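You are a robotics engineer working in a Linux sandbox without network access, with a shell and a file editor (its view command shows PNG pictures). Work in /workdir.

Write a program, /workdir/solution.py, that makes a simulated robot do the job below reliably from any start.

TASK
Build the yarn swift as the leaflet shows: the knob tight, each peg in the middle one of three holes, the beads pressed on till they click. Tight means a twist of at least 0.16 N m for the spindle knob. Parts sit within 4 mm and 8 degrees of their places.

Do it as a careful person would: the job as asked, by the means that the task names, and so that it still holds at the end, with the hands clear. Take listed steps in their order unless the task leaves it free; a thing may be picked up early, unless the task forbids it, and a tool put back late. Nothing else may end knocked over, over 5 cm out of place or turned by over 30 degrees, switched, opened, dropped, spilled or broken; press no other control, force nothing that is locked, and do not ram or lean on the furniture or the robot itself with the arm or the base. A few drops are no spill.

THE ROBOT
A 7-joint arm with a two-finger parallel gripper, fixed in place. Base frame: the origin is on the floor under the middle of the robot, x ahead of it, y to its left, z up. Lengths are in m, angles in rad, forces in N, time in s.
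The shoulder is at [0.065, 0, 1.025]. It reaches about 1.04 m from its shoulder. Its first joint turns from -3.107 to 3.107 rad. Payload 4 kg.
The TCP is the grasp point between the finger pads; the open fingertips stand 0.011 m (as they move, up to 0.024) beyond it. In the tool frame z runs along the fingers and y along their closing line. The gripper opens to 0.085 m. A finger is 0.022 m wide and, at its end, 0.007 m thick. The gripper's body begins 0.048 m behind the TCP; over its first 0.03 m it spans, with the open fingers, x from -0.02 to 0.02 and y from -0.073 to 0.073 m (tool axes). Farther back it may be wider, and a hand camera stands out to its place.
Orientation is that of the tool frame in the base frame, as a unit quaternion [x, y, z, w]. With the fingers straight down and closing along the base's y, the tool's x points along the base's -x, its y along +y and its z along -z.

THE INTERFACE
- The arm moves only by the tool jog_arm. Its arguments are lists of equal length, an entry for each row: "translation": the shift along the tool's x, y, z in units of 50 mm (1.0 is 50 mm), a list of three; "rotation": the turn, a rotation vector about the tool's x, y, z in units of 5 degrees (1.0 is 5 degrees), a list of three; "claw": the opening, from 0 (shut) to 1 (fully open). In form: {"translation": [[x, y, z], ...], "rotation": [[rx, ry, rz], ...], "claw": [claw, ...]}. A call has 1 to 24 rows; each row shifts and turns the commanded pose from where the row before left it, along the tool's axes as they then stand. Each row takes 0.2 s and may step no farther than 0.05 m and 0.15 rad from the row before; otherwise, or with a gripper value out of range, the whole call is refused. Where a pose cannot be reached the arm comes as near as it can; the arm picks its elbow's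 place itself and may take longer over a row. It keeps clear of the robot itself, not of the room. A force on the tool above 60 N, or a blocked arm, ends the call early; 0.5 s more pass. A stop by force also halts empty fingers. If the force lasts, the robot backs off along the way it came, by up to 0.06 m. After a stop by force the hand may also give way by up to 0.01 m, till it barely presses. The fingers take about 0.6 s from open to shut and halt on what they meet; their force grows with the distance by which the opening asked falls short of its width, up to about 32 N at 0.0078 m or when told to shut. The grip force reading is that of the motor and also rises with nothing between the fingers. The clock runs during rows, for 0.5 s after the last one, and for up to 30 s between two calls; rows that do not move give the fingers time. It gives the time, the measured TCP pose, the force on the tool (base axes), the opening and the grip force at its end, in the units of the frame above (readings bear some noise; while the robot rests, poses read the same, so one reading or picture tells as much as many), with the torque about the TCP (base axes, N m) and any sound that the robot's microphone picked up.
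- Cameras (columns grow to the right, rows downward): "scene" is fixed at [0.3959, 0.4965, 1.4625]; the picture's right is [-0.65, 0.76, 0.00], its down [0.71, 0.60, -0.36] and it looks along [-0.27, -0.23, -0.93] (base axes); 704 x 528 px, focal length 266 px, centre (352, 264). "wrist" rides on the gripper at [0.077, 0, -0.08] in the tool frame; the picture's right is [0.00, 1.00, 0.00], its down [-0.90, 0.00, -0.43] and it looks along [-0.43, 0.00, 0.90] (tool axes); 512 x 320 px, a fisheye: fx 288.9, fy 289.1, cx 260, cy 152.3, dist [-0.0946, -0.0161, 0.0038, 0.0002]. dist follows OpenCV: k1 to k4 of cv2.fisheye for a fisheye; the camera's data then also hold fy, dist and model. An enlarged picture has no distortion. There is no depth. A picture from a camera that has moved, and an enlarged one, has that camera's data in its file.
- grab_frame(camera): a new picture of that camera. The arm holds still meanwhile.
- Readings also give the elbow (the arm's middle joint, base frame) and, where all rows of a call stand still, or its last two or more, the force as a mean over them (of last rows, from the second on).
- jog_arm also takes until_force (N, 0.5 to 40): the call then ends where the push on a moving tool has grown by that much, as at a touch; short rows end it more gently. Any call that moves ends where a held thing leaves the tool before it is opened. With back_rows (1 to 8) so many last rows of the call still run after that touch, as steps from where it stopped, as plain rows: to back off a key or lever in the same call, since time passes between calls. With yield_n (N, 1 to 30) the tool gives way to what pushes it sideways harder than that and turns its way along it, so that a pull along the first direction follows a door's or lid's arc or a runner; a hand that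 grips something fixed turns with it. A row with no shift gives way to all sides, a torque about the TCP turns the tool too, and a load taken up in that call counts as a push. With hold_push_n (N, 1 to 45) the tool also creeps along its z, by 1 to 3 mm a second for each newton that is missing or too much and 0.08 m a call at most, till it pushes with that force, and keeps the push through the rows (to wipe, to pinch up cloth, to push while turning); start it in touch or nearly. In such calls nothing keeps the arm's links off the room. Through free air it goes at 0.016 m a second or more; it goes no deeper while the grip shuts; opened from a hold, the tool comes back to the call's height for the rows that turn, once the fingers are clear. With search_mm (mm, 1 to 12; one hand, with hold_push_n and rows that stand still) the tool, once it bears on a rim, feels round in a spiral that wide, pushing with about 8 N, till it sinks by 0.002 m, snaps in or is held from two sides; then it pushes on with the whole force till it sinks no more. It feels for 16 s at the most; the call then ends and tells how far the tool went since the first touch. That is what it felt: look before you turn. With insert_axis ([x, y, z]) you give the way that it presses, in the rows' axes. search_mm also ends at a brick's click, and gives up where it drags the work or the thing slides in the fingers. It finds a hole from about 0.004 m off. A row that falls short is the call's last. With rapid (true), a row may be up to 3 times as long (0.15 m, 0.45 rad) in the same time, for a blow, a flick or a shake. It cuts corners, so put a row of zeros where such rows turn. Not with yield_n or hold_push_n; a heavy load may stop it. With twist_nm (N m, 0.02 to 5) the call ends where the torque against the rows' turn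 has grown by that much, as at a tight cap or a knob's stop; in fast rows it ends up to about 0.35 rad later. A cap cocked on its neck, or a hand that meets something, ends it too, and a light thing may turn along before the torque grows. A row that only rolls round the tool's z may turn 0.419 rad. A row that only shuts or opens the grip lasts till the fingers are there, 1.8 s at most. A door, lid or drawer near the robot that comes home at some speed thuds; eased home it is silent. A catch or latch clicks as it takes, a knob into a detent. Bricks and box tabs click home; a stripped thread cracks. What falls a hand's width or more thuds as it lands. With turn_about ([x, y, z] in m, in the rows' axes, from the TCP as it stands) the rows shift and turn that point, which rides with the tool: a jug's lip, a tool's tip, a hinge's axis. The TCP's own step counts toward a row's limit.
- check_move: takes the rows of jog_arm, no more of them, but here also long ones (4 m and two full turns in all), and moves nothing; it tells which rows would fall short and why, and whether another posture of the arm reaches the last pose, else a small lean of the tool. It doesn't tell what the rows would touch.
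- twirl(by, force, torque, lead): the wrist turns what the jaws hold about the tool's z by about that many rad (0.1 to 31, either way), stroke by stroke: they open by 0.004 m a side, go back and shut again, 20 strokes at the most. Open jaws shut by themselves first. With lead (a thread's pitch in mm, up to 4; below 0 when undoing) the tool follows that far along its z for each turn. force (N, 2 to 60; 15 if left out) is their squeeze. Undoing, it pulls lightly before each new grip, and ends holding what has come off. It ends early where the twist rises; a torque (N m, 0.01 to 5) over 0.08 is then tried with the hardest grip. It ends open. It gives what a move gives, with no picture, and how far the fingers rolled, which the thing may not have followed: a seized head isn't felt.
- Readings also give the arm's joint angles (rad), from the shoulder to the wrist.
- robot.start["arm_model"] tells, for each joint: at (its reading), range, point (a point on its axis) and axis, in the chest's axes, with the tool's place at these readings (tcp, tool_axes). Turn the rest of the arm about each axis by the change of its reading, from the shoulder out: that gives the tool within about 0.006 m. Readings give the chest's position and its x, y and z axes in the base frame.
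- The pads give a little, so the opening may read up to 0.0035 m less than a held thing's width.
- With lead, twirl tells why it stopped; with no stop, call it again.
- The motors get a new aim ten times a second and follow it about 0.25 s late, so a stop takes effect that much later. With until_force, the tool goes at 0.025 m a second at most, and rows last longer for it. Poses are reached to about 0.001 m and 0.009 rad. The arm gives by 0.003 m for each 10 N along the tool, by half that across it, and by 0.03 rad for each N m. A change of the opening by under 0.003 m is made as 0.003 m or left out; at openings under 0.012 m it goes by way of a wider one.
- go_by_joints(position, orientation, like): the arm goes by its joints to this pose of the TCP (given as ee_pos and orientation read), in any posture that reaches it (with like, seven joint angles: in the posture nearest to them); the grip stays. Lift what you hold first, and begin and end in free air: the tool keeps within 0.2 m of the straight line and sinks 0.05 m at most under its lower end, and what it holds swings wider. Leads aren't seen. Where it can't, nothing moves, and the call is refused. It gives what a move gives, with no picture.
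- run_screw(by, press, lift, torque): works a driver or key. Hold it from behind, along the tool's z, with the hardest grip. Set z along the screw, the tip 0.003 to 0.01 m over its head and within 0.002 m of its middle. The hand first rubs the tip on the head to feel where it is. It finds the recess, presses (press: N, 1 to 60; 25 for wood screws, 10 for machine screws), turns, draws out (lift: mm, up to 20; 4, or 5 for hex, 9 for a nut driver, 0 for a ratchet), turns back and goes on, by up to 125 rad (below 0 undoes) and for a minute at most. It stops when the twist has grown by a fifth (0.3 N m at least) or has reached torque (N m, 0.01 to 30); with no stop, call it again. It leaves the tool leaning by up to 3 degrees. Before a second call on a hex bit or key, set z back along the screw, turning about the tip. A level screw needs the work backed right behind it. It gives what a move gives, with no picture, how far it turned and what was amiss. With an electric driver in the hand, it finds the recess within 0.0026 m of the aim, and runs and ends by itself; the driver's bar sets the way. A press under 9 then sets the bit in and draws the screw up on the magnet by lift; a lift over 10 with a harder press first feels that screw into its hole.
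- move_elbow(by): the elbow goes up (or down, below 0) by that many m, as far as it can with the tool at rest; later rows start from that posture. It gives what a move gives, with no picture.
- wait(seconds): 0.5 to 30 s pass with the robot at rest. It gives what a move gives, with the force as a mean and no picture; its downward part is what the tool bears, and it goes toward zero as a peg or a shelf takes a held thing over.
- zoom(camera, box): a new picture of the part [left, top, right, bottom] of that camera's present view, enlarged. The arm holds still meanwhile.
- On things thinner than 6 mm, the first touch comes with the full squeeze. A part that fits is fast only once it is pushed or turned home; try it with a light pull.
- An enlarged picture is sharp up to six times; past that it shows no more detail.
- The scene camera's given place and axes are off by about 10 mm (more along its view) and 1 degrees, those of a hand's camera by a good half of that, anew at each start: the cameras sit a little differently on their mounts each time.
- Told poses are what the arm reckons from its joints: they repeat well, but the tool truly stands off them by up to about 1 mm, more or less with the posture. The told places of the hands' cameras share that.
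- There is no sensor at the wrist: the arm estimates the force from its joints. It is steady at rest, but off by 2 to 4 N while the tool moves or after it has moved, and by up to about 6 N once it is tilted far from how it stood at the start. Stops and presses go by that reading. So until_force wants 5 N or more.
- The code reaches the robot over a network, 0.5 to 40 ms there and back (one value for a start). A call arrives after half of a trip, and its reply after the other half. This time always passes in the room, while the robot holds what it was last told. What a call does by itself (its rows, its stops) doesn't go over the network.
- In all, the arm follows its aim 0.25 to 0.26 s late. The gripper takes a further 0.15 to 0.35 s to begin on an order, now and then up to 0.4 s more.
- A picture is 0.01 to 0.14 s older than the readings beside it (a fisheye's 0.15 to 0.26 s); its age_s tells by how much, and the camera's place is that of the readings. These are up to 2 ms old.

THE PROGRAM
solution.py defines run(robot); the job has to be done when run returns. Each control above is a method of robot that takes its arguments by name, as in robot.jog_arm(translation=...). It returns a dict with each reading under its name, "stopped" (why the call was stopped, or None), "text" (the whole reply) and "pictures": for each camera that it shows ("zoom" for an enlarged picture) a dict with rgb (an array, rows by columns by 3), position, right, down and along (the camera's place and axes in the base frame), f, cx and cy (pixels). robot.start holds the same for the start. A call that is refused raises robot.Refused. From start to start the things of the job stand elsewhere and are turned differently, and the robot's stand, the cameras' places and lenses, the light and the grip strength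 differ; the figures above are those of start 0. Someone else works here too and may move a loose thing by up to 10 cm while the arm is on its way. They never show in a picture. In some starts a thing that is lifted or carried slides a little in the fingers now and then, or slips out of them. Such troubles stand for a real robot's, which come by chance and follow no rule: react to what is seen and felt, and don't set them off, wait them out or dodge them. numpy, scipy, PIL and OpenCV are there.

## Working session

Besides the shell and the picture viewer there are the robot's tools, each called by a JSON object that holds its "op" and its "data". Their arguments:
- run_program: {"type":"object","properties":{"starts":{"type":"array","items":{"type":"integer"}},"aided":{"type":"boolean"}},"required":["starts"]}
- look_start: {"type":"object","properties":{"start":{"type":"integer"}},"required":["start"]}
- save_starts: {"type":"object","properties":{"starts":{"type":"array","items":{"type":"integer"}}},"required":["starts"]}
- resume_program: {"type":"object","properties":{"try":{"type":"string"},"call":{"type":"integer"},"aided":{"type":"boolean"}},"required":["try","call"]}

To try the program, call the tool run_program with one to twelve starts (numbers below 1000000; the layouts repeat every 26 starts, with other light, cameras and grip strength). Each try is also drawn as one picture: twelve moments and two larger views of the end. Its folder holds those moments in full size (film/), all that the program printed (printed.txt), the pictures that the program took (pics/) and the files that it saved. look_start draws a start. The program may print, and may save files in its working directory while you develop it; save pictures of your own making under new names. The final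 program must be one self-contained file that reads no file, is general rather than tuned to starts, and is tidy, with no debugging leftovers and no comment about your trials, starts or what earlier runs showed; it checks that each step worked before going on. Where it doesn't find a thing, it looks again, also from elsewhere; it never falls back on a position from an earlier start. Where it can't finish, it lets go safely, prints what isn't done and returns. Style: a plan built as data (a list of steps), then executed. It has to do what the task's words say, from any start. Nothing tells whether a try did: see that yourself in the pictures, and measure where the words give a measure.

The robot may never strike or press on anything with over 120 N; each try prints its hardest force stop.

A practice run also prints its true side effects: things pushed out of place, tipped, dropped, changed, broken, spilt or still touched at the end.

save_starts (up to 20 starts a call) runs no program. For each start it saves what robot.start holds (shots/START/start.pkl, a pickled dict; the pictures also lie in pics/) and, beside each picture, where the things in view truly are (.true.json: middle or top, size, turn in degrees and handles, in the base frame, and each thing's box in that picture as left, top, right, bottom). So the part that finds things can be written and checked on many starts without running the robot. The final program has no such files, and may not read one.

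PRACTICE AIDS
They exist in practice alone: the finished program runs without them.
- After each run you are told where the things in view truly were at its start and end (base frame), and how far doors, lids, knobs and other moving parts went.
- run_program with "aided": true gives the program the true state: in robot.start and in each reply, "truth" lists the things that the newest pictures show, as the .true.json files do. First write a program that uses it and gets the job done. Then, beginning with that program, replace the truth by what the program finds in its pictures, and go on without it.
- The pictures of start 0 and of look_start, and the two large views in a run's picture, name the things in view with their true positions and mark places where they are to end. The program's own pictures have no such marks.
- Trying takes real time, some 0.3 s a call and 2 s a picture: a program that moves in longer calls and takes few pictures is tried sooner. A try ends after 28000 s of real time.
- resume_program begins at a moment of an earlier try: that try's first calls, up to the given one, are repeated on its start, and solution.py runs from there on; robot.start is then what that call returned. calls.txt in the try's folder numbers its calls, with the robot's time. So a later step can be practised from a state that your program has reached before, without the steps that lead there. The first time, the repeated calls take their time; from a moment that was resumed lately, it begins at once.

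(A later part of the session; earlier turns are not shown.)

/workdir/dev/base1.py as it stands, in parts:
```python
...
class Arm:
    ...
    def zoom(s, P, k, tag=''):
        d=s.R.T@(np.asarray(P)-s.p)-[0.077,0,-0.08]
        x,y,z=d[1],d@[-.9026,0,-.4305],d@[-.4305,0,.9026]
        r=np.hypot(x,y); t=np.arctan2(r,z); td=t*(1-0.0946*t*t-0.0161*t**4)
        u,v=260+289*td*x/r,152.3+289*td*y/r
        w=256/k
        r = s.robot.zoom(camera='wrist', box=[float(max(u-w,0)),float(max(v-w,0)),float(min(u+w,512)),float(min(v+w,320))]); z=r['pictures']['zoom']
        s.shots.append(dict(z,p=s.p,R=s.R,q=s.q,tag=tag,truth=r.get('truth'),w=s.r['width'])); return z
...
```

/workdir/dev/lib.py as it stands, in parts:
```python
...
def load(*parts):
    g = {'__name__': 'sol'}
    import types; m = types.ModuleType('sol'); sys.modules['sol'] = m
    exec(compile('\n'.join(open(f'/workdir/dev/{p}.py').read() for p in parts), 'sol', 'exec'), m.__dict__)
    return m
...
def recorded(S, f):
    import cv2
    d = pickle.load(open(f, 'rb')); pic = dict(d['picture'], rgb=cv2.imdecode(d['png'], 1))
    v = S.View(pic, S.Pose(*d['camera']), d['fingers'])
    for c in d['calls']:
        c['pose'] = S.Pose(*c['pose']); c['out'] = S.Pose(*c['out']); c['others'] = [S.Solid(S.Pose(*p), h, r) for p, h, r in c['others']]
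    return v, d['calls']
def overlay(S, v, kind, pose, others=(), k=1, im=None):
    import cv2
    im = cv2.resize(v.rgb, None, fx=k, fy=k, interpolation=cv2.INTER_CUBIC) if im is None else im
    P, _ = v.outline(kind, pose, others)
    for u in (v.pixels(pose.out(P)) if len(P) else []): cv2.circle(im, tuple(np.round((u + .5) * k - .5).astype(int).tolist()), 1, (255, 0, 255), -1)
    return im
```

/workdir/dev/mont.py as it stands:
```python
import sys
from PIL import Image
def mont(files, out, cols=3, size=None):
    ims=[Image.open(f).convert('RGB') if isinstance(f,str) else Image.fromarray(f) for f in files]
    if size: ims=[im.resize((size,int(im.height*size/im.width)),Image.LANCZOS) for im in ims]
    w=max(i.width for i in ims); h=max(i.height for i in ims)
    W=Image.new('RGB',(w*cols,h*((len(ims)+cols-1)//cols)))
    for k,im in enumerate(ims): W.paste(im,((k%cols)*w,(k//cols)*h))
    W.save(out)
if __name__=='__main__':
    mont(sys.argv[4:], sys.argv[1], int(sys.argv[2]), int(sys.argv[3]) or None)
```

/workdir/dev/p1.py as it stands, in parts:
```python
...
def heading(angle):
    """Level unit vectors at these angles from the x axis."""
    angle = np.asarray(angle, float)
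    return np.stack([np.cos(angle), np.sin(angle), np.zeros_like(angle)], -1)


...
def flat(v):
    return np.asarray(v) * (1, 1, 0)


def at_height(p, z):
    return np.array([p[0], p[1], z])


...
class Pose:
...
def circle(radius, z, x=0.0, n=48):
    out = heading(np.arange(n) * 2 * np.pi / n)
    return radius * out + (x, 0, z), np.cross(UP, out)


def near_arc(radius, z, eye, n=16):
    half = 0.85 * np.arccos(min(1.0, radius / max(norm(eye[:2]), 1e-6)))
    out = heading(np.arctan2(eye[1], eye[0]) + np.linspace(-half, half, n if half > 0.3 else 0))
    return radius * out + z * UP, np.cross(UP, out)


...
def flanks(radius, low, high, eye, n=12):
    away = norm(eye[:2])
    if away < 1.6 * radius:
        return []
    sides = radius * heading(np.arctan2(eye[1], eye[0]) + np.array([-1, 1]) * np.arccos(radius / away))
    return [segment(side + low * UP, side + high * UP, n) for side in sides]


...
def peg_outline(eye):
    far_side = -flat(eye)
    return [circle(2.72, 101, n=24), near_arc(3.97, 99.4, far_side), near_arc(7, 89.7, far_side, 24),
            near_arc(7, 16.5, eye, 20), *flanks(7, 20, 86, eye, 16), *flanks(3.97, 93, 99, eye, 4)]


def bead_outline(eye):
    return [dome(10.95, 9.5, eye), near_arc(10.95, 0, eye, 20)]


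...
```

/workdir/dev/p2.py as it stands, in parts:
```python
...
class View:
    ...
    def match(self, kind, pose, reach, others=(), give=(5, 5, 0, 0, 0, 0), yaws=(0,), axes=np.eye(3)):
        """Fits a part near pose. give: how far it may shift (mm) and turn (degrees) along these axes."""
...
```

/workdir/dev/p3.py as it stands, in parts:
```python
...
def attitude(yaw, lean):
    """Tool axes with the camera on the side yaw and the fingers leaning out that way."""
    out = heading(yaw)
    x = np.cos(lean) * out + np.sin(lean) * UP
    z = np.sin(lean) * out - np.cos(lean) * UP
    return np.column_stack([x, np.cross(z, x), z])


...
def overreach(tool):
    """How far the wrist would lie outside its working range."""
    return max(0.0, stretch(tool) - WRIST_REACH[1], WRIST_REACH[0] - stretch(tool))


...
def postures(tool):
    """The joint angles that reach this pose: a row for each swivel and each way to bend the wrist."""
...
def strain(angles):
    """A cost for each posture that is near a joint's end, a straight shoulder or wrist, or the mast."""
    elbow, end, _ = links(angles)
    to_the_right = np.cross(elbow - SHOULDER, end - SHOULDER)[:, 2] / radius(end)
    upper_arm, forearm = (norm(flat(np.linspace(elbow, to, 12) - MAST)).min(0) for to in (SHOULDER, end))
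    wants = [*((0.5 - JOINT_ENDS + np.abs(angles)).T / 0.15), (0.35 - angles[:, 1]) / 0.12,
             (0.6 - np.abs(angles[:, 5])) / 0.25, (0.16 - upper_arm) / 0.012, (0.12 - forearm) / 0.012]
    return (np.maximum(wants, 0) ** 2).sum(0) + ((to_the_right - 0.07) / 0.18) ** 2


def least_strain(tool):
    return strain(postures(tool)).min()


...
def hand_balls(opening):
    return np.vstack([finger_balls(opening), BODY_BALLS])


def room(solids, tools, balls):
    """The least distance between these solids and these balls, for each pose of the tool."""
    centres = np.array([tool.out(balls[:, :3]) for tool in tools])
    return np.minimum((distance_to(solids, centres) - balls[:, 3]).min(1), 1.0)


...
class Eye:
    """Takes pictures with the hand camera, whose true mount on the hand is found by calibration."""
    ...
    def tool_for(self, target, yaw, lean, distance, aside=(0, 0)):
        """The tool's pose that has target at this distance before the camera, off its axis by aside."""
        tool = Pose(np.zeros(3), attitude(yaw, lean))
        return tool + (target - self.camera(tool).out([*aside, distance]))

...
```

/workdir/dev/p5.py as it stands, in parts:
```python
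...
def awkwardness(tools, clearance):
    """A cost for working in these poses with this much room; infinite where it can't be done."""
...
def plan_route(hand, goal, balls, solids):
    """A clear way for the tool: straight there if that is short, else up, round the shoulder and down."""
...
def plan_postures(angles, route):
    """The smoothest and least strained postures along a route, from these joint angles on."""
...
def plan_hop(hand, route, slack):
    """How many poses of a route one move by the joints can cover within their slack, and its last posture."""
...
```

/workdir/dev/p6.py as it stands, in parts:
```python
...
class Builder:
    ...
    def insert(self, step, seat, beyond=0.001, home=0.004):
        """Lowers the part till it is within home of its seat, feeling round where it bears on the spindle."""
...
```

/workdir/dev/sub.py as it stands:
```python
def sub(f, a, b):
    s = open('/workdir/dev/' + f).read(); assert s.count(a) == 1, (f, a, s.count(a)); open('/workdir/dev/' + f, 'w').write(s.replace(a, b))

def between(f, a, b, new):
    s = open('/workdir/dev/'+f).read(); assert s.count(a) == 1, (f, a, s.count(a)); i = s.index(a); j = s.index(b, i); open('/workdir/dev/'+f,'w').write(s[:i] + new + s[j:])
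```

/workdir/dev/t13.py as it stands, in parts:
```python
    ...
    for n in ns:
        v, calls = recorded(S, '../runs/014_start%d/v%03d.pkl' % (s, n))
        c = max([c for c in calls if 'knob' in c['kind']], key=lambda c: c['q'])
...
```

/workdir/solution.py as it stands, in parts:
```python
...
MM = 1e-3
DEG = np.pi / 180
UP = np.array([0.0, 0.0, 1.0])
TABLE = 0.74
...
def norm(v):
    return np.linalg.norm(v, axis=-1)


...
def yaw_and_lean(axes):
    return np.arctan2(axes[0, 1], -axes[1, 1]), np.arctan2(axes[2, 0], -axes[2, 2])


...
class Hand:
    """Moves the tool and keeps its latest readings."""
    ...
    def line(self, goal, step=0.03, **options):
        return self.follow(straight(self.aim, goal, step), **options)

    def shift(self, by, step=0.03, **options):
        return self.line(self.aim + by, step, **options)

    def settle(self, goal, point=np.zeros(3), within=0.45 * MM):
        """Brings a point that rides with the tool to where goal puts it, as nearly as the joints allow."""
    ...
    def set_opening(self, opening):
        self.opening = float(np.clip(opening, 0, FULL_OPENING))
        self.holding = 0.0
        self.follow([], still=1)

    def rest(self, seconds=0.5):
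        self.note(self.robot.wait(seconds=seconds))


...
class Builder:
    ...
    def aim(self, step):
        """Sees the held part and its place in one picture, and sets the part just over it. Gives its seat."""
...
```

```bash
cd /workdir; cat dev/lib.py | head -60; cat dev/t16.py | head -50; grep -h -A1 "yarn peg q.* 10[0-9]\.[0-9]*\] d" runs/035_start[2379]/log.txt | grep "yarn peg" | cut -c1-120 | head -20
```

```text
import sys, pickle, numpy as np
sys.path.insert(0, '/workdir/dev')
from mont import mont
def load(*parts):
    g = {'__name__': 'sol'}
    import types; m = types.ModuleType('sol'); sys.modules['sol'] = m
    exec(compile('\n'.join(open(f'/workdir/dev/{p}.py').read() for p in parts), 'sol', 'exec'), m.__dict__)
    return m
np.set_printoptions(precision=2, suppress=True, linewidth=170)
def survey(S, s):
    d = pickle.load(open(f'/workdir/data/s{s}.pkl', 'rb')); views = []; truth = []
    for v in d['views']:
        balls = np.vstack([S.finger_balls(v['width']), S.BODY_BALLS[:4]]); balls[:, :3] = S.Pose(v['p'], v['R']).out(balls[:, :3])
        views.append(S.View(v['pic'], S.told_pose(v['pic']), balls))
        for t in v['truth']:
            if not any(u['name'] == t['name'] and np.linalg.norm(np.subtract(u['centre'], t['centre'])) < .005 for u in truth): truth.append(t)
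    return d, views, truth
def recorded(S, f):
    import cv2
    d = pickle.load(open(f, 'rb')); pic = dict(d['picture'], rgb=cv2.imdecode(d['png'], 1))
    v = S.View(pic, S.Pose(*d['camera']), d['fingers'])
    for c in d['calls']:
        c['pose'] = S.Pose(*c['pose']); c['out'] = S.Pose(*c['out']); c['others'] = [S.Solid(S.Pose(*p), h, r) for p, h, r in c['others']]
    return v, d['calls']
def overlay(S, v, kind, pose, others=(), k=1, im=None):
    import cv2
    im = cv2.resize(v.rgb, None, fx=k, fy=k, interpolation=cv2.INTER_CUBIC) if im is None else im
    P, _ = v.outline(kind, pose, others)
    for u in (v.pixels(pose.out(P)) if len(P) else []): cv2.circle(im, tuple(np.round((u + .5) * k - .5).astype(int).tolist()), 1, (255, 0, 255), -1)
    return im
import sys; sys.path.insert(0,'/workdir/dev')
from lib import *
import re, time, types
S = load('p1','p2','p3','p4','p5')
from scipy.spatial.transform import Rotation
d = pickle.load(open('/workdir/shots/3/start.pkl','rb'))
h = types.SimpleNamespace(pose=S.Pose(np.array(d['ee_pos']), Rotation.from_quat(d['orientation']).as_matrix()), angles=np.array(d['joint angles']))
e,w,a = S.links(h.angles[None]); print(e, d['elbow'], w + .3095*a[0,:,2], d['ee_pos'], a.round(2))
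rng = np.random.default_rng(0); balls = S.hand_balls(.05); tot=[]; t=time.time()
for k in range(60):
    while True:
        b = rng.uniform(-10,100)*S.DEG; g = S.Pose(S.at_height(S.SHOULDER + rng.uniform(.33,.78)*S.heading(b), .74+rng.uniform(.07,.3)), S.attitude(b+rng.normal(0,.8), rng.uniform(0,50)*S.DEG))
        if np.isfinite(S.awkwardness([g], 1)): break
    route = S.plan_route(h, g, balls, []); n=len(route); hops=[]; worst=0
    while route:
        slack = np.clip(0.4*S.room([S.TABLETOP], route, balls), .003, .015)
        c, q = S.plan_hop(h, route, slack); hops.append(c)
        if not c: q = S.plan_postures(h.angles, route)[:2][-1]; c=2
        h.pose = route[:c][-1]; h.angles = q; route = route[c:]; worst=max(worst, S.strain(q[None])[0])
    tot.append(len(hops))
    if k<12 or 0 in hops or worst>12: print(n, hops, h.angles.round(1), 'strain %.1f best %.1f worst %.1f' % (S.strain(h.angles[None])[0], S.least_strain(g), worst))
print(np.mean(tot), (time.time()-t)/60)
   v96 yarn peg q0.69 n106 at [664.25 419.91 102.17] d [ 0.64 -0.57 -1.43] rot [-0.01 -0.79 -0.  ]
   v102 yarn peg q0.74 n105 at [571.41 532.87 102.95] d [ 0.25  0.59 -1.45] rot [0.68 0.16 0.  ]
   v108 yarn peg q0.74 n105 at [418.63 403.56 102.56] d [ 0.12 -0.62 -1.74] rot [0.2 0.2 0. ]
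   v114 yarn peg q0.74 n104 at [512.05 292.53 103.54] d [ 0.29 -0.06 -0.66] rot [ 0.26 -0.43  0.  ]
   v82 yarn peg q0.79 n106 at [527.41 393.7  104.37] d [ 0.16 -0.1  -0.13] rot [-0.25 -0.12 -0.  ]
   v88 yarn peg q0.64 n107 at [382.05 260.39 102.31] d [ 0.65 -0.35 -0.99] rot [-0.34 -0.59 -0.  ]
   v94 yarn peg q0.82 n106 at [515.19 114.7  102.83] d [-0.03 -0.06 -0.47] rot [-0.19  0.01 -0.  ]
   v76 yarn peg q0.66 n105 at [551.91 372.52 102.33] d [ 0.5   0.09 -1.77] rot [ 0.66 -0.41  0.  ]
   v88 yarn peg q0.68 n106 at [274.35 419.74 103.34] d [ 0.48  0.51 -0.77] rot [ 0.63 -0.55 -0.  ]
   v78 yarn peg q0.79 n95 at [455.49 537.99 103.83] d [ 0.41  0.18 -0.08] rot [ 0.3  -0.26 -0.  ]
   v84 yarn peg q0.80 n93 at [327.13 611.6  103.56] d [-0.2   0.55 -0.05] rot [0.31 0.05 0.  ]
   v90 yarn peg q0.81 n97 at [227.71 440.4  104.26] d [0.   0.61 0.06] rot [ 0.4  -0.12 -0.  ]
```

```bash
cd /workdir; cat > dev/t17.py <<'EOF'
import sys; sys.path.insert(0,'/workdir/dev')
from lib import *
import glob, re, dataclasses, cv2
S = load('p1','p2','p3','p4','p5')
def kind(r, top=2.72, pin=3.97):
    def o(eye):
        far = -S.flat(eye)
        return [S.circle(top, 101, n=24), S.near_arc(pin, 99.4, far), S.near_arc(r, 89.7, far, 24), S.near_arc(r, 16.5, eye, 20), *S.flanks(r, 20, 86, eye, 16), *S.flanks(pin, 93, 99, eye, 4)]
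    return dataclasses.replace(S.PEG, outline=o)
items=[]
for d in sorted(glob.glob('/workdir/runs/035_start[23789]')):
    L=open(d+'/log.txt').read()
    for m in re.finditer(r'v(\d+) yarn peg q[^\n]* 10\d\.[\d ]*\] d.*?DROP yarn peg true z ([\d.]+) tilt \d+ est ([-\d.]+)', L, re.S):
        items.append((d+'/v%03d.pkl'%int(m.group(1)), float(m.group(2))*1000-857.2-float(m.group(3))))
ims=[]
for name,k in [('7',kind(7)),('6.9',kind(6.9,2.68,3.92)),('6.8',kind(6.8,2.65,3.87))]:
    out=[]
    for f,bias in items:
        v,calls=recorded(S,f); c=calls[0]
        m=v.match(k,c['pose'],c['reach'],c['others'],c['give'],c['yaws'],c['axes'])
        out.append((bias-(m.pose.p[2]-c['out'].p[2])*1000, m.quality, bias-(c['pose'].p[2]-c['out'].p[2])*1000))
        if name=='7' and len(ims)<2: ims.append(overlay(S,v,k,m.pose,k=2))
    out=np.array(out); print(name,len(out),out.mean(0),out.std(0))
cv2.imwrite('/tmp/m.jpg',np.hstack([i[200:900,300:750] for i in ims])[...,::-1])
EOF
python3 dev/t17.py
```

```text
7 20 [1.16 0.74 0.35] [0.77 0.06 0.45]
6.9 20 [-0.07  0.74  0.35] [0.69 0.06 0.45]
6.8 20 [-1.26  0.73  0.35] [0.66 0.06 0.45]
```

```bash
cd /workdir; cat > /tmp/ed.py <<'EOF'
import sys; sys.path.insert(0,'/workdir/dev')
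from sub import *
between('p1.py','''    return [circle(2.72, 101''','''def bead_outline''','''    return [circle(2.68, 101, n=24), near_arc(3.92, 99.4, far_side), near_arc(6.9, 89.7, far_side, 24),
            near_arc(6.9, 16.5, eye, 20), *flanks(6.9, 20, 86, eye, 16), *flanks(3.92, 93, 99, eye, 4)]


''')
sub('p3.py','''    """A cost for each posture that is near a joint's end, a straight shoulder or wrist, or the mast."""''','''    """A cost for each posture that is near a joint's end, a straight shoulder, a straight or wound wrist, or the mast."""''')
sub('p3.py','''             (0.6 - np.abs(angles[:, 5])) / 0.25, (0.16''','''             (0.6 - np.abs(angles[:, 5])) / 0.25, (np.abs(angles[:, 4]) - np.where(angles[:, 5] > 0, 2.1, 1.3)) / 0.25,
             (0.16''')
EOF
python3 /tmp/ed.py; cat > dev/t16.py <<'EOF'
import sys; sys.path.insert(0,'/workdir/dev')
from lib import *
import re, time, types
S = load('p1','p2','p3','p4','p5')
from scipy.spatial.transform import Rotation
d = pickle.load(open('/workdir/shots/3/start.pkl','rb'))
h = types.SimpleNamespace(pose=S.Pose(np.array(d['ee_pos']), Rotation.from_quat(d['orientation']).as_matrix()), angles=np.array(d['joint angles']))
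eye = S.Eye(types.SimpleNamespace(robot=types.SimpleNamespace(start=d), pose=h.pose))
rng = np.random.default_rng(0); balls = S.hand_balls(.05); tot=[]; t=time.time()
def goals():
    for r in (.42,.48,.54,.6,.66,.72):
        for b in (.6,1.3):
            top = S.at_height(S.SHOULDER + r*S.heading(b), .75)
            for i,(by, lean, distance, aside) in enumerate(S.CALIBRATION):
                g = eye.tool_for(top, b + by*S.DEG, lean*S.DEG, distance, aside)
                if not S.overreach(g) and S.least_strain(g) < 5: yield 'cal r%.2f b%.1f #%d' % (r,b,i), g
    for k in range(150):
        while True:
            b = rng.uniform(-10,100)*S.DEG; g = S.Pose(S.at_height(S.SHOULDER + rng.uniform(.33,.78)*S.heading(b), .74+rng.uniform(.07,.3)), S.attitude(b+rng.normal(0,.8), rng.uniform(0,50)*S.DEG))
            if np.isfinite(S.awkwardness([g], 1)): break
        yield 'rnd', g
bad=0
for name,g in goals():
    route = S.plan_route(h, g, balls, []); n=len(route); hops=[]; worst=0
    path = np.vstack([h.angles, S.plan_postures(h.angles, route)])
    jump = np.abs(np.diff(path,axis=0)).max(); excess = S.strain(path[-1:])[0] - S.least_strain(g); a0=h.angles
    while route:
        slack = np.clip(0.4*S.room([S.TABLETOP], route, balls), .003, .015)
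        c, q = S.plan_hop(h, route, slack); hops.append(c)
        if not c: q = S.plan_postures(h.angles, route)[:2][-1]; c=2
        h.pose = route[:c][-1]; h.angles = q; route = route[c:]; worst=max(worst, S.strain(q[None])[0])
    tot.append(len(hops))
    if 0 in hops or excess>4 or jump>1: 
        print(name, n, hops, a0.round(1), h.angles.round(1), 'excess %.1f jump %.1f worst %.1f' % (excess, jump, worst))
        if excess>8: o=S.postures(g); h.angles=o[S.strain(o).argmin()]; bad+=1
print(len(tot), bad, np.mean(tot), (time.time()-t)/len(tot))
EOF
python3 dev/t16.py 2>&1 | cut -c1-200 | tail -50
```

```text
252 0 2.7261904761904763 0.051060072013310025
```

```bash
cd /workdir; sed -i 's/range(150)/range(400)/; s/b+rng.normal(0,.8), rng.uniform(0,50)/b+rng.uniform(-2.4,2.4), rng.uniform(0,50)/; s/for r in (.42,.48,.54,.6,.66,.72)/for r in ()/' dev/t16.py; timeout 500 python3 dev/t16.py 2>&1 | cut -c1-200 | tail -24
```

```text
rnd 37 [6, 8, 5, 6, 6, 6] [-0.2  0.8 -0.6  1.6  0.4  0.8  0.7] [ 1.5  1.  -0.8  1.6  0.9  1.7 -3.1] excess 7.6 jump 0.3 worst 21.7
rnd 10 [0, 2, 3, 3] [-1.5  0.3 -0.9  2.2 -0.9  0.8  2. ] [-0.1  0.3 -1.3  2.3  1.2  0.9 -2. ] excess 0.0 jump 0.8 worst 2.7
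400 0 3.9325 0.08813926577568054
```

```bash
cd /workdir; n=$(grep -n "^== ball" runs/035_start3/log.txt | head -1 | cut -d: -f1); sed -n "$((n+8)),$((n+100))p" runs/035_start3/log.txt | sed 's/ el \[.*q \[[^]]*\]//' | cut -c1-170
```

```text
   t187.5 [806.1  80.3  68.1] F [0.4 1.  1.6] w51.1  
   t190.2 [806.6  80.4  25.2] F [1.6 0.1 0.6] w51.1  
   t191.4 [806.5  80.5  26. ] F [1.7 0.3 0.6] w39.2  
   t193.1 [806.1  80.2  59.1] F [ 2.1 -0.7  0. ] w39.2  
   t194.5 [806.1  80.6 161.6] F [ 2.4 -1.6  1.2] w39.2  
   t197.0 [609.2 209.5 161.2] F [3.1 0.  2. ] w39.2  
   t198.3 [517.2 237.  161. ] F [ 0.6 -0.5  1.9] w39.2  
   t199.4 [517.4 237.  153.8] F [ 0.8 -1.2  1.3] w39.2  
   t200.4 [517.4 237.  154. ] F [ 0.7 -1.2  1.4] w39.2  
   v48 ball bearing q0.93 n153 at [520.81 238.92 127.79] d [-0.3   0.09 -0.21] rot [ 0.1  -0.01  0.  ]
   v48 base q1.00 n205 at [564.96 261.64   0.  ] d [-0.72 -0.09  0.  ] rot [0. 0. 0.]
   t202.2 [561.1 259.6 146.2] F [ 2.3 -1.5  2.2] w38.9  
   t203.5 [562.2 259.2 138.2] F [ 3.4 -0.8  1.2] w38.9  
   t204.7 [561.6 260.3 138.3] F [ 3.5 -1.   1.4] w38.9  
   t205.8 [561.6 260.3 138.3] F [ 3.5 -0.9  1.4] w38.9  
   t208.6 [561.7 260.  119. ] F [ 3.3 -0.7  2.6] w38.9 stopped in row 11: the force on the tool changed by as much as was ask 
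   t210.0 [561.7 259.9 115.7] F [3.  0.9 0. ] w38.9 stopped in row 4: the force on the tool changed by as much as was aske 
   t211.3 [561.7 259.9 115.6] F [2.  0.6 2.3] w38.9 stopped in row 4: the force on the tool changed by as much as was aske 
   t219.5 [559.5 258.2 114.2] F [2.3 0.7 1.4] w38.9 stopped in row 4: it sank and bears again, or is held from two sides;  {'the tool went since the first touch': [-0.002
   t220.8 [559.5 258.2 114.2] F [2.7 0.9 2.2] w38.9 stopped in row 4: the force on the tool changed by as much as was aske 
   t227.8 [558.4 257.4 113.7] F [ 3.7  0.8 -0.1] w38.9 stopped in row 4: it sank and bears again, or is held from two sides;  {'the tool went since the first touch': [-0.
   t229.0 [558.4 257.4 113.7] F [3.3 0.4 0.6] w38.9 stopped in row 3: the force on the tool changed by as much as was aske 
   t236.0 [557.1 256.2 113.3] F [ 2.9 -0.9  1.2] w38.9 stopped in row 4: it sank and bears again, or is held from two sides;  {'the tool went since the first touch': [-0.
   t237.2 [557.1 256.3 113.3] F [ 2.9 -0.7  1.2] w38.9 stopped in row 4: the force on the tool changed by as much as was aske 
   t244.2 [555.2 255.3 112.5] F [ 2.7 -0.6  0.7] w38.9 stopped in row 4: it sank and bears again, or is held from two sides;  {'the tool went since the first touch': [-0.
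   t245.5 [555.2 255.3 112.4] F [ 3.  -0.9  1.5] w38.9 stopped in row 3: the force on the tool changed by as much as was aske 
   t249.4 [556.8 255.5 145.6] F [3.4 0.7 2.1] w38.9  
ball bearing on the spindle: the ball bearing doesn't go on
== ball bearing on the spindle  t=249
   t251.2 [517.1 236.7 153.9] F [ 2.2 -1.7  0.6] w38.9  
   t252.2 [517.3 236.8 154. ] F [ 2.1 -1.5  0.7] w38.9  
   v49 ball bearing q0.94 n151 at [520.8  238.79 127.88] d [0.2  0.05 0.11] rot [-0.61  0.4   0.  ]
   v49 base q1.00 n201 at [561.39 258.91   0.  ] d [-3.57 -2.72  0.  ] rot [0. 0. 0.]
   t253.8 [557.9 256.3 145.7] F [ 1.5 -1.8  2. ] w38.9  
   t255.1 [557.4 256.5 138.3] F [ 1.1 -1.8  2.5] w38.9  
   t258.1 [557.3 256.6 114.2] F [ 2.8 -2.1 -4.2] w38.9 stopped in row 12: the force on the tool changed by as much as was ask 
   t259.6 [557.3 256.6 114.2] F [ 1.1 -2.6 -0.1] w38.9 stopped in row 5: the force on the tool changed by as much as was aske 
   t267.0 [556.1 255.6 113.6] F [ 1.3 -2.7 -0.1] w38.9 stopped in row 4: it sank and bears again, or is held from two sides;  {'the tool went since the first touch': [-0.
   t268.2 [556.1 255.6 113.6] F [ 1.4 -2.3  0. ] w38.9 stopped in row 3: the force on the tool changed by as much as was aske 
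   t275.2 [555.8 255.2 113.2] F [ 1.  -2.5 -0.7] w38.9 stopped in row 4: it sank and bears again, or is held from two sides;  {'the tool went since the first touch': [-0.
   t276.5 [555.8 255.2 113.2] F [ 0.7 -2.4 -0.1] w38.9 stopped in row 3: the force on the tool changed by as much as was aske 
   t283.6 [554.2 254.  112.6] F [ 1.1 -0.3 -0.6] w38.9 stopped in row 4: it sank and bears again, or is held from two sides;  {'the tool went since the first touch': [-0.
   t284.8 [554.2 254.  112.6] F [ 1.2 -0.7 -0.2] w38.9 stopped in row 4: the force on the tool changed by as much as was aske 
   t302.0 [554.9 254.4 111. ] F [-9.3 -9.4 12.4] w38.9  {'the tool went since the first touch': [0.0006, 0.0005, -0.0015]}
   t303.4 [555.9 255.  107.9] F [ 3.1 -0.7 -1.9] w38.3 stopped in row 5: the force on the tool changed by as much as was aske 
   t304.8 [555.9 255.  107.9] F [ 1.7 -1.5  2.5] w38.3 stopped in row 5: the force on the tool changed by as much as was aske 
   t309.2 [555.1 253.9 145.4] F [1.5 0.7 1.8] w38.3  
ball bearing on the spindle: the ball bearing doesn't go on
== ball bearing on the spindle  t=309
   t310.9 [513.1 233.8 154.4] F [ 1.2 -0.5 -0.7] w38.3  
   t311.9 [513.2 233.7 154.2] F [ 1.2 -0.6 -0.7] w38.3  
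   v50 ball bearing q0.96 n150 at [515.43 235.09 131.77] d [-1.66 -0.8   3.61] rot [-1.03  2.25 -0.02]
   v50 base q1.00 n201 at [559.4  257.41   0.  ] d [-1.99 -1.5   0.  ] rot [0. 0. 0.]
   t313.7 [556.5 255.4 142.1] F [ 1.1 -0.2  0.5] w38.3  
   t315.1 [556.6 255.4 134.4] F [ 1.2 -0.9  0.7] w38.3  
   t318.1 [556.9 255.7 113.8] F [ 2.7 -2.3  0.7] w38.3 stopped in row 12: the force on the tool changed by as much as was ask 
   t319.4 [557.  255.6 113.7] F [ 2.6 -2.2  1.3] w38.3 stopped in row 4: the force on the tool changed by as much as was aske 
   t336.5 [556.8 255.7 111.4] F [4.5 1.3 7.6] w38.3  {'the tool went since the first touch': [-0.0003, 0.0001, -0.0024]}
   t337.8 [556.7 255.6 111.4] F [4.3 2.7 1.2] w38.3 stopped in row 4: the force on the tool changed by as much as was aske 
   t354.9 [556.5 256.1 108.6] F [-1.5 -2.7 20.5] w38.3  {'the tool went since the first touch': [-0.0003, 0.0003, -0.0027]}
   t356.9 [556.1 255.4  96.8] F [1.5 1.  0.4] w38.3 stopped in row 7: the force on the tool changed by as much as was aske 
   t358.2 [556.1 255.4  96.8] F [ 1.9  1.4 -0.5] w38.3 stopped in row 4: the force on the tool changed by as much as was aske 
   t373.6 [555.7 250.5  66.5] F [1.3 1.  3.9] w38.3 stopped in row 4: it sank and bears again, or is held from two sides;  {'the tool went since the first touch': [-0.000
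   t374.6 [555.6 250.5  66.5] F [-0.1 -0.5  9.7] w38.3  
   t376.1 [555.6 250.4  66.4] F [0.3 0.  3.2] w50.8  
   t378.9 [555.1 251.3 147.2] F [ 2.  -0.4  1.6] w50.8  
   t379.9 [555.4 250.9 147.3] F [ 1.8 -1.   1.9] w50.8  
   v51 ball bearing q0.93 n122 at [557.45 251.95  42.14] d [-1.94 -5.46  0.14] rot [-0.08 -0.24  0.  ]
== thrust washer on the bearing  t=380
   t382.5 [555.5 251.6 214.9] F [ 0.  -1.   2.2] w50.8  
   t384.6 [724.8 141.7 213.7] F [ 1.6 -0.2  3.5] w50.8  
   t385.3 [724.7 141.9 214.3] F [ 1.8 -0.1  3.8] w50.8  
   t386.6 [724.7 141.9 214.5] F [ 1.8 -0.4  3.8] w85.1  
   t387.7 [724.7 141.9 214.3] F [ 1.8 -0.3  3.7] w85.1  
   t389.5 [724.7 141.9 214.4] F [ 1.8 -0.3  3.8] w61.2  
   t390.9 [755.6 140.1  84.5] F [ 2.4 -1.7 -0.8] w61.2  
   t392.0 [755.7 139.3  84.8] F [ 2.8 -1.9 -0.9] w61.2  
   v52 thrust washer q0.99 n80 at [758.97 139.59  -0.2 ] d [ 0.44 -0.17 -0.2 ] rot [0. 0. 0.]
   t393.8 [755.6 139.9  66.9] F [ 2.2 -2.2  1.4] w61.2  
   t396.6 [756.  140.1  24.8] F [ 2.8 -0.7  1.7] w61.2  
   t398.2 [756.  140.   25.1] F [ 2.6 -1.   1.3] w48.4  
   t399.9 [755.8 139.2  57.4] F [3.9 0.7 2.5] w48.4  
   t401.6 [755.6 139.6 160.9] F [ 1.5  1.1 -0.3] w48.4  
   t404.5 [502.7 245.2 160.8] F [0.7 1.  2.2] w48.4  
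   t405.4 [502.8 244.9 153.1] F [-0.5 -0.5  3. ] w48.4  
   t406.4 [502.8 245.  153. ] F [-0.4 -0.4  3.1] w48.4  
   v53 thrust washer q0.86 n72 at [505.74 245.96 127.57] d [ 0.06  0.36 -0.33] rot [ 0.36  0.36 -0.  ]
   v53 base q0.94 n176 at [557.7  252.28   0.  ] d [-1.69 -5.13  0.  ] rot [0. 0. 0.]
   t408.2 [555.2 250.9 145.2] F [0.7 1.7 1.8] w48.4  
   t409.5 [554.2 251.9 137.8] F [1.  1.6 1.5] w48.4  
   t410.7 [554.3 251.9 137.9] F [0.8 1.6 1.5] w48.4  
   t411.8 [554.5 251.  136.6] F [1.2 1.1 1.2] w48.4  
   t417.1 [553.9 251.1  78.7] F [4.8 0.8 1.8] w48.4  
```

```bash
cd /workdir; grep -B22 -m1 "slipped out" runs/035_start3/log.txt | sed 's/ el \[.*q \[[^]]*\]//' | cut -c1-150; grep -A25 -m1 "slipped out" runs/035_start3/log.txt | sed 's/ el \[.*q \[[^]]*\]//' | cut -c1-150;  grep -h "^   v" runs/035_start7/log.txt | grep -B3 -A3 "yarn peg q0.[0-4]" | cut -c1-130 | tail -30
```

```text
   t453.2 [553.2 252.5 138.9] F [ 1.3 -1.   0.8] w30.1  
   t457.9 [554.  251.9  88.4] F [1.5 1.2 3. ] w30.1  
   t458.9 [553.  251.5  87.4] F [1.7 1.2 2.4] w40.9  
   t461.0 [554.  250.2 149.1] F [ 3.3 -2.   2. ] w40.9  
   t462.0 [553.8 250.1 148.3] F [ 3.3 -2.1  2. ] w40.9  
   v57 pale arm q0.91 n191 at [558.07 251.99  62.  ] d [ 0.54 -0.59  0.  ] rot [0.   0.   0.02]
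   t463.2 [553.8 250.1 148.4] F [ 3.4 -2.1  2.1] w40.9  
   v58 pale arm q0.97 n188 at [557.63 251.84  61.74] d [-0.44 -0.15 -0.26] rot [0.29 0.03 0.02]
== dark arm across it, notch down  t=463
   t464.7 [554.  249.6 217.2] F [2.  0.5 2.4] w40.9  
   t467.9 [459.4 102.  217.5] F [ 0.8 -0.3  1.6] w40.9  
   t468.6 [459.5 102.1 217.3] F [ 0.7 -0.3  1.6] w40.9  
   t469.9 [459.5 102.2 217.3] F [ 0.8 -0.3  1.6] w85.1  
   t471.0 [459.5 102.2 217.3] F [ 0.9 -0.4  1.5] w85.1  
   t472.5 [459.5 102.2 217.3] F [ 0.8 -0.3  1.6] w40.9  
   t474.2 [428.7 126.9  86. ] F [1.8 1.2 2.3] w40.9  
   t475.3 [429.1 126.6  86.5] F [1.8 1.2 2.5] w40.9  
   v59 dark arm q1.00 n254 at [453.08 101.89  -0.39] d [-0.24 -0.07 -0.39] rot [ 0.    0.   -0.01]
   t477.2 [429.  126.1  68.1] F [0.4 0.5 1.7] w40.9  
   t480.0 [428.5 126.2  26.1] F [ 0.4 -0.8  2.4] w40.9  
   t481.1 [428.5 126.4  27.3] F [ 0.1 -0.4  2.3] w30.1  
   t482.8 [429.6 125.4  60. ] F [1.8 0.1 0.5] w30.1  
dark arm across it, notch down: the part slipped out of the fingers
dark arm across it, notch down: the part slipped out of the fingers
== dark arm across it, notch down  t=484
   t486.8 [435.6 123.7 119.1] F [2.6 0.8 2.8] w0.0  
   t491.4 [390.9 111.1 245.8] F [ 0.  -1.3  2.3] w0.0  
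   t493.9 [381.6 107.7 274.5] F [ 1.8 -1.1  1.7] w0.0  
   t495.4 [381.6 107.7 274.5] F [ 1.8 -1.1  1.6] w85.1  
   t496.5 [381.6 107.7 274.5] F [ 1.8 -1.1  1.7] w85.1  
   t497.6 [381.6 107.7 274.5] F [ 1.6 -1.1  1.6] w85.1  
   v60 dark arm q0.98 n420 at [456.61  98.81  -0.52] d [ 2.9  -7.47 -0.52] rot [ 0.   0.  -0.3]
   v60 dark arm q0.98 n420 at [456.61  98.81  -0.52] d [-9.68  5.1  -0.52] rot [ 0.   0.  -0.3]
   t502.2 [404.1 123.9 239.6] F [ 0.3 -0.5  1.2] w85.1  
   t504.6 [422.9 138.6 210.3] F [ 1.4 -0.4  0.2] w85.1  
   t505.6 [422.8 138.5 210.4] F [ 1.4 -0.4  0.2] w85.1  
   t507.3 [422.8 138.3 210.5] F [ 1.2 -0.8  0.2] w40.9  
   t509.3 [431.1 124.2  87. ] F [0.7 0.  1.3] w40.9  
   t510.3 [431.3 124.3  87.4] F [0.8 0.1 1.3] w40.9  
   v61 dark arm q1.00 n224 at [456.69  98.69  -0.41] d [ 0.13 -0.15 -0.41] rot [0.   0.   0.02]
   t512.2 [431.5 124.1  68.7] F [ 1.2 -0.9 -0.6] w40.9  
   t515.0 [431.4 124.1  26.4] F [1.8 0.9 0.3] w40.9  
   t516.3 [431.5 124.1  27. ] F [2.  0.2 1.1] w30.1  
   t518.0 [432.1 124.1  60. ] F [-0.2 -0.7 -0.9] w30.1  
   t519.9 [432.  123.7 162.3] F [ 2.3 -0.6  0.1] w30.1  
   t522.0 [458.7 151.4 161.6] F [ 2.6 -3.7  0.1] w30.1  
   t524.7 [477.3 172.6 161.2] F [ 3.8 -0.9 -0.3] w30.1  
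   t529.4 [498.1 200.1 161.9] F [0.9 0.2 2.1] w30.1  
   t532.4 [510.7 217.9 161.9] F [1.4 0.7 1.6] w30.1  
```

```bash
cd /workdir; python3 - <<'EOF'
import re,glob
for f in sorted(glob.glob('runs/03[15]_start*/log.txt')):
    L=open(f).read().split('\n== ')
    row=[]
    for sec in L:
        title=sec.split('  t=')[0]
        if title.startswith(('ball','thrust','pale','dark','brass','knob')):
            st=re.findall(r't[\d.]+ \[\s*\S+\s+\S+\s+(\S+)\s*\][^\n]*stopped in row \d+: (\w+ \w+)',sec)
            row.append(title[:5]+':'+','.join(('%.0f'%float(z))+('s' if w!='the force' else '') for z,w in st))
    if row: print(f[5:16],' '.join(row)[:260])
EOF
grep -A32 -m1 "^== ball" runs/031_start3/log.txt | tail -20 | cut -c1-170; grep -A24 -m1 "^== ball" runs/035_start3/log.txt | tail -8 | cut -c1-120
```

```text
031_start0/ ball : thrus: pale : dark :110 brass: knob,:127,127
031_start1/ ball : thrus: pale : dark :99,99,88s brass: knob,:132,128,128
031_start3/ ball : thrus: pale : dark :100,99,89s brass: knob,:127,127
031_start5/ ball :117,117,116s,116,114s,114,113s,113,112s,112 ball :115,115,107s,107,65s thrus: pale : dark : brass: knob,:127,127
031_start6/ ball : thrus: pale : dark :98,98,88s brass: knob,:128,128
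035_start2/ ball : thrus: pale : dark :99,97 brass: knob,:128,128
035_start3/ ball :119,116,116,114s,114,114s,114,113s,113,112s,112 ball :114,114,114s,114,113s,113,113s,113,108,108 ball :114,114,111,97,97,66s thrus: pale : dark : dark :100,100,89s brass: knob,:128,128
035_start7/ ball : thrus: pale : dark :107,98 brass: knob,:133,132
035_start8/ ball :112,112,102,102,91s,91,88s,88,67s thrus: pale : dark : brass: knob,:128,128
035_start9/ ball :115,115,114s,90,69 thrus: pale : dark : brass: knob,:128,128
   v50 ball bearing q0.99 n160 at [810.34  80.33  -0.04] d [-3.66 -1.67 -0.04] rot [0. 0. 0.]
   v50 brass collar q0.30 n80 at [806.9   81.47   3.51] d [-7.1  -0.53  3.51] rot [0. 0. 0.]
   v50 spindle knob q0.41 n154 at [811.7   80.71   1.94] d [-2.3  -1.29  1.94] rot [ 0.    0.   -2.78]
   v50 spindle knob q0.39 n154 at [812.77  80.84  -0.39] d [-1.23 -1.16 -0.39] rot [ 0.    0.   -0.53]
   v50 spindle knob q0.44 n154 at [811.44  80.54   2.41] d [-2.56 -1.46  2.41] rot [0.   0.   1.76]
   t269.8 [592.1  46.  270.2] F [ 3.  -0.9 -1.6] w85.1 el [ 197 -120 1403] q [-0.7  0.5 -1.1  1.8  0.8  0.7 -0.7]  
   v51 brass collar q0.25 n80 at [626.27 109.9    0.91] d [-0.73 -2.1   0.91] rot [0. 0. 0.]
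   v51 spindle knob q0.94 n140 at [626.25 109.26   0.2 ] d [-0.75 -2.74  0.2 ] rot [ 0.    0.   -1.19]
   v51 spindle knob q0.94 n140 at [626.25 109.23   0.31] d [-0.75 -2.77  0.31] rot [  0.     0.   -13.23]
   v51 spindle knob q0.94 n140 at [626.25 109.26   0.19] d [-0.75 -2.74  0.19] rot [ 0.    0.   10.79]
   t272.3 [698.2  66.9 238.2] F [ 0.1 -0.5 -0.2] w85.1 el [ 311 -114 1341] q [-0.4  0.7 -0.9  1.4  0.9  0.9 -0.7]  
   t274.1 [776.4  84.2 215.7] F [ 0.7 -0.2  0.8] w85.1 el [ 380  -79 1286] q [-0.2  0.9 -0.9  1.1  0.9  1.  -0.6]  
   t275.2 [776.4  84.2 215.7] F [ 0.6 -0.1  0.9] w85.1 el [ 380  -79 1286] q [-0.2  0.9 -0.9  1.1  0.9  1.  -0.6]  
   t277.4 [776.6  84.  214.7] F [ 0.8 -0.3  0.9] w51.1 el [ 381  -78 1286] q [-0.2  0.9 -0.9  1.1  0.9  1.  -0.6]  
   t279.0 [806.8  81.   85.9] F [-1.2 -0.8  2.1] w51.1 el [ 425  -74 1218] q [-0.2  1.1 -0.8  1.1  1.   0.8 -0.7]  
   t280.0 [806.5  80.9  86.1] F [-1.5 -0.6  1.4] w51.1 el [ 425  -74 1219] q [-0.2  1.1 -0.8  1.1  1.   0.8 -0.7]  
   v52 ball bearing q0.98 n160 at [810.61  80.08  -0.06] d [ 0.29 -0.25 -0.06] rot [0. 0. 0.]
   t281.9 [807.   79.8  68.5] F [1.2 0.  1.6] w51.1 el [ 431  -76 1207] q [-0.2  1.1 -0.8  1.1  1.1  0.8 -0.7]  
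   t284.6 [806.8  81.8  25.4] F [1.6 0.8 1.5] w51.1 el [ 441  -70 1188] q [-0.2  1.2 -0.7  1.1  1.1  0.7 -0.8]  
   t285.8 [807.   79.4  26.8] F [1.  1.4 1.4] w51.1 el [ 440  -72 1189] q [-0.2  1.2 -0.7  1.1  1.1  0.7 -0.8]  
   v48 ball bearing q0.93 n153 at [520.81 238.92 127.79] d [-0.3   0.09 -0.21] rot [ 0.1  -0.01  0.  ]
   v48 base q1.00 n205 at [564.96 261.64   0.  ] d [-0.72 -0.09  0.  ] rot [0. 0. 0.]
   t202.2 [561.1 259.6 146.2] F [ 2.3 -1.5  2.2] w38.9 el [ 324  -23 1351] q [-0.1  0.7 -0.8  1.8  1.1  0.6 -0.9]  
   t203.5 [562.2 259.2 138.2] F [ 3.4 -0.8  1.2] w38.9 el [ 327  -21 1349] q [-0.1  0.7 -0.8  1.8  1.1  0.6 -0.9]  
   t204.7 [561.6 260.3 138.3] F [ 3.5 -1.   1.4] w38.9 el [ 327  -20 1349] q [-0.   0.7 -0.8  1.8  1.1  0.6 -0.9]  
   t205.8 [561.6 260.3 138.3] F [ 3.5 -0.9  1.4] w38.9 el [ 327  -20 1349] q [-0.   0.7 -0.8  1.8  1.1  0.6 -0.9]  
   t208.6 [561.7 260.  119. ] F [ 3.3 -0.7  2.6] w38.9 el [ 337  -15 1341] q [-0.   0.7 -0.8  1.8  1.2  0.6 -1. ] stoppe
   t210.0 [561.7 259.9 115.7] F [3.  0.9 0. ] w38.9 el [ 339  -14 1340] q [-0.   0.7 -0.8  1.8  1.2  0.5 -1. ] stopped i
```

```bash
cd /workdir; awk '$2 > 204 && $2 < 213' runs/035_start3/calls.txt; cat > dev/e13.py <<'EOF'
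def run(robot):
    Hand.note = _n
    h = Hand(robot); h.opening = 0.0
    def show(tag, pic=True):
        T = robot.grab_frame(camera='scene')['truth'] + robot.grab_frame(camera='wrist')['truth'] if pic else []
        print(tag, 't%.1f' % h.reply['time_s'], (h.pose.p-TABLE*UP)/MM, 'F', h.force, 'M', h.reply['moment'], h.heard, ' | '.join(sorted({'%s %s t%.1f' % (t['name'][-4:], np.round(np.array(t['centre'])*1000).astype(int), t['tilt']) for t in T if t['name'] in ('swift base', 'ball bearing')})))
    show('held'); print(np.array(yaw_and_lean(h.pose.R))/DEG, h.pose.R[2,1]/DEG)
    robot.zoom(camera='wrist', box=[200,150,320,270])
    h.set_opening(.044); show('open')
    h.rest(1); show('rest')
    robot.zoom(camera='wrist', box=[200,150,320,270])
EOF
cat dev/p[1-6].py dev/dbg.py dev/e13.py > solution.py; python3 - <<'EOF'
import json
T=json.load(open('/workdir/shots/3/pics/000_scene.true.json')) if False else None
import glob
f=glob.glob('/workdir/shots/3/**/*scene.true.json',recursive=True); print(f)
T=json.load(open(f[0]))
for t in (T if isinstance(T,list) else T.get('things',T)):
    if 'bearing' in str(t) or 'base' in str(t): print(t)
EOF
```

```text
183 204.7 s jog_arm
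184 205.8 s jog_arm
185 208.6 s jog_arm
186 210.0 s jog_arm
187 211.3 s jog_arm
['/workdir/shots/3/pics/000_scene.true.json']
{'name': 'swift base', 'centre': [0.565, 0.261, 0.794], 'size': [0.15, 0.15, 0.108], 'yaw': -53.0, 'tilt': 0, 'foot_top_z': [0.74, 0.848], 'box': [221, 248, 280, 301]}
{'name': 'ball bearing', 'centre': [0.811, 0.08, 0.745], 'size': [0.04, 0.04, 0.011], 'yaw': -50.0, 'tilt': 0, 'foot_top_z': [0.74, 0.751], 'box': [226, 217, 239, 226]}
```

{"op": "resume_program", "data": {"try": "035_start3", "call": 187, "aided": true}}

```text
start 3: the program ran to its end; ended at 215 s after 10 calls; force stops 0; side effects: none; picture: runs/036_start3/film.png
truly, at the start (base frame, m): swift base middle [0.565, 0.261, 0.794], turned -53.0 degrees; ball bearing middle [0.811, 0.08, 0.745], turned -50.0 degrees; thrust washer middle [0.759, 0.139, 0.744], turned 20.0 degrees; brass collar middle [0.805, -0.022, 0.746], turned 142.0 degrees; pale arm middle [0.484, 0.159, 0.751], turned -46.0 degrees; dark arm middle [0.453, 0.101, 0.751], turned -45.0 degrees; yarn peg middle [0.665, -0.049, 0.795], turned 100.0 degrees; yarn rest disc middle [0.358, 0.423, 0.745], turned 128.0 degrees; yarn peg middle [0.714, -0.04, 0.795], turned 100.0 degrees; yarn rest disc middle [0.444, 0.33, 0.745], turned 177.0 degrees; yarn peg middle [0.674, -0.098, 0.795], turned 100.0 degrees; yarn rest disc middle [0.178, 0.4, 0.745], turned 134.0 degrees; yarn peg middle [0.723, -0.09, 0.795], turned 100.0 degrees; yarn rest disc middle [0.275, 0.372, 0.745], turned 111.0 degrees; spindle knob middle [0.627, 0.109, 0.749], turned 80.0 degrees; peg bead middle [0.503, 0.37, 0.75], turned -96.0 degrees
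truly, at the end (base frame, m): swift base middle [0.565, 0.261, 0.794], turned -53.0 degrees; ball bearing middle [0.565, 0.262, 0.835], turned -20.0 degrees; thrust washer middle [0.759, 0.139, 0.744], turned 20.0 degrees; brass collar middle [0.805, -0.022, 0.746], turned 142.0 degrees; pale arm middle [0.484, 0.159, 0.751], turned -46.0 degrees; dark arm middle [0.453, 0.101, 0.751], turned -45.0 degrees; yarn peg middle [0.665, -0.049, 0.795], turned 100.0 degrees; yarn rest disc middle [0.358, 0.423, 0.745], turned 128.0 degrees; yarn peg middle [0.714, -0.04, 0.795], turned 100.0 degrees; yarn rest disc middle [0.444, 0.33, 0.745], turned 177.0 degrees; yarn peg middle [0.674, -0.098, 0.795], turned 100.0 degrees; yarn rest disc middle [0.178, 0.4, 0.745], turned 134.0 degrees; yarn peg middle [0.723, -0.09, 0.795], turned 100.0 degrees; yarn rest disc middle [0.275, 0.372, 0.745], turned 111.0 degrees; spindle knob middle [0.627, 0.109, 0.749], turned 80.0 degrees; peg bead middle [0.503, 0.37, 0.75], turned -96.0 degrees
held t211.3 [561.5 260.1 115.4] F [2.  0.6 2.3] M [-0.38, 0.36, 0.13]  base [565 261 794] t0.0 | ring [565 262 835] t0.0
[27.1  25.16] 0.12576041225037524
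open t212.9 [561.5 260.1 115.5] F [2.2 0.9 2.6] M [-0.35, 0.37, 0.12]  base [565 261 794] t0.0 | ring [565 262 835] t0.0
rest t214.5 [561.5 260.1 115.4] F [2.1 0.9 2.6] M [-0.36, 0.35, 0.12]  base [565 261 794] t0.0 | ring [565 262 835] t0.0
```

```bash
cd /workdir; ls runs/036_start3/pics | tail -12; python3 dev/mont.py /tmp/m.jpg 2 760 $(ls runs/036_start3/pics/*zoom*.png | tail -2)
```

```text
219_zoom.json
219_zoom.png
221_scene.json
221_scene.png
222_wrist.json
222_wrist.png
224_scene.json
224_scene.png
225_wrist.json
225_wrist.png
226_zoom.json
226_zoom.png
```

View /tmp/m.jpg

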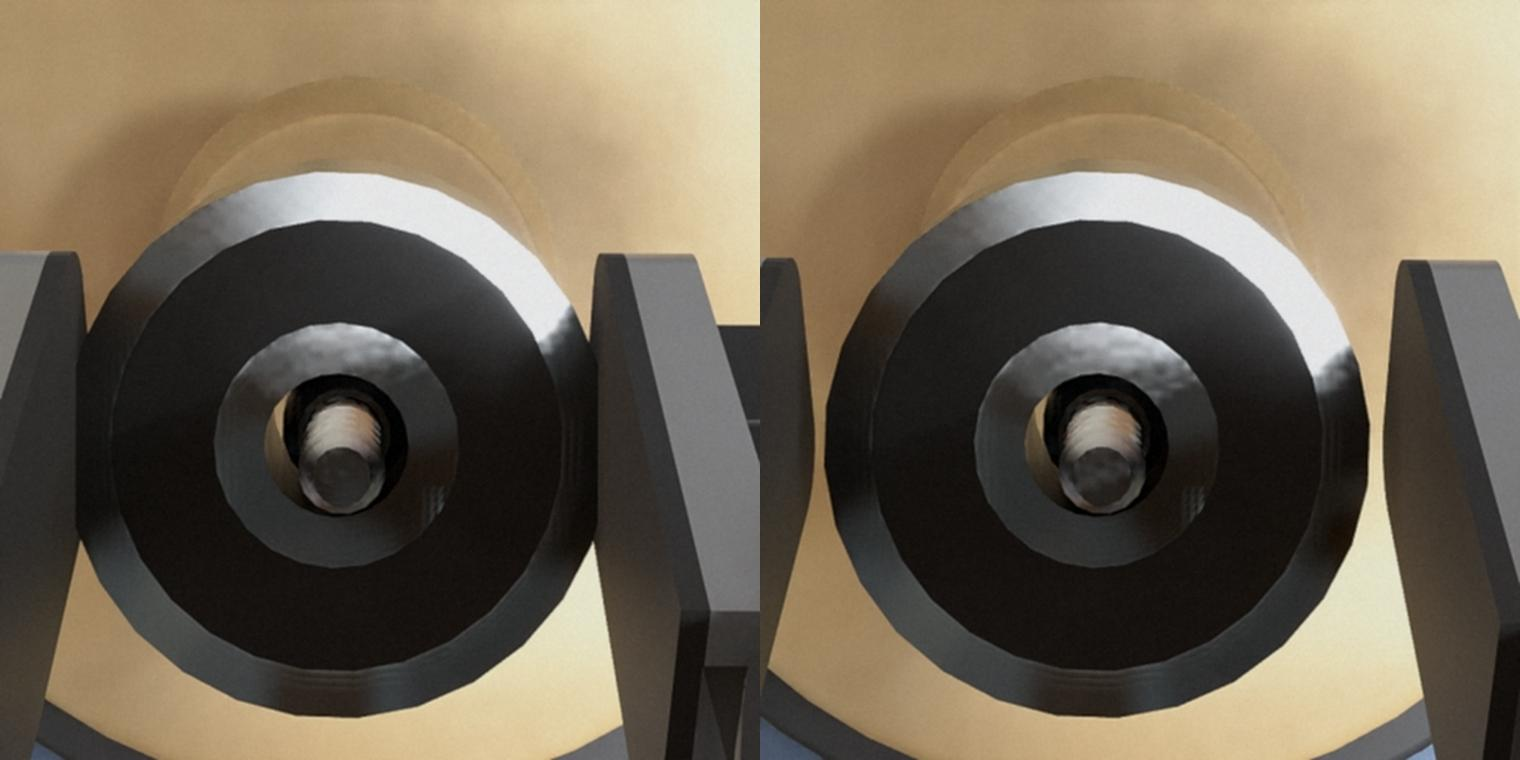

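```bash
cd /workdir; cat > dev/e13.py <<'EOF'
def run(robot):
    Hand.note = _n
    h = Hand(robot); h.opening = 0.0; eye = Eye(h)
    p0 = h.pose; X, Y = flat(p0.R[:, 0]) / norm(flat(p0.R[:, 0])), p0.R[:, 1]
    def rel(): d = (h.pose.p - p0.p) / MM; return '(%.1f %.1f z%.1f)' % (d @ X, d @ Y, d[2])
    def base():
        return [t['centre'] for t in robot.grab_frame(camera='scene')['truth'] if t['name'] == 'swift base']
    for x, y in [(0, .7), (0, 1.4), (0, 2.1), (0, 0), (0, -.7), (.7, .7), (1.4, .7), (-.7, .7), (-1.4, .7), (0, .7), (.7, 1.4), (-.7, 0), (.7, 0), (-.7, 1.4)]:
        h.aim = h.pose
        h.line(Pose(at_height(h.pose.p, p0.p[2] + .010), p0.R), .003, still=2); s = 'up F %s' % h.force
        goal = p0 + (x * X + y * Y) * MM + .010 * UP
        h.settle(goal, within=.3 * MM); s += ' at ' + rel()
        for k in range(2):
            ok = h.shift((p0.p[2] - .016 - h.aim.p[2]) * UP, .0025, until_force=9); s += ' -> %s %s' % (rel(), 'ok' if ok else 'STOP')
            if ok: break
        print((x, y), s, h.force)
    print(base())
EOF
cat dev/p[1-6].py dev/dbg.py dev/e13.py | sed 's/\[-8:\]/[-30:]/' > solution.py
```

```text
(no output)
```

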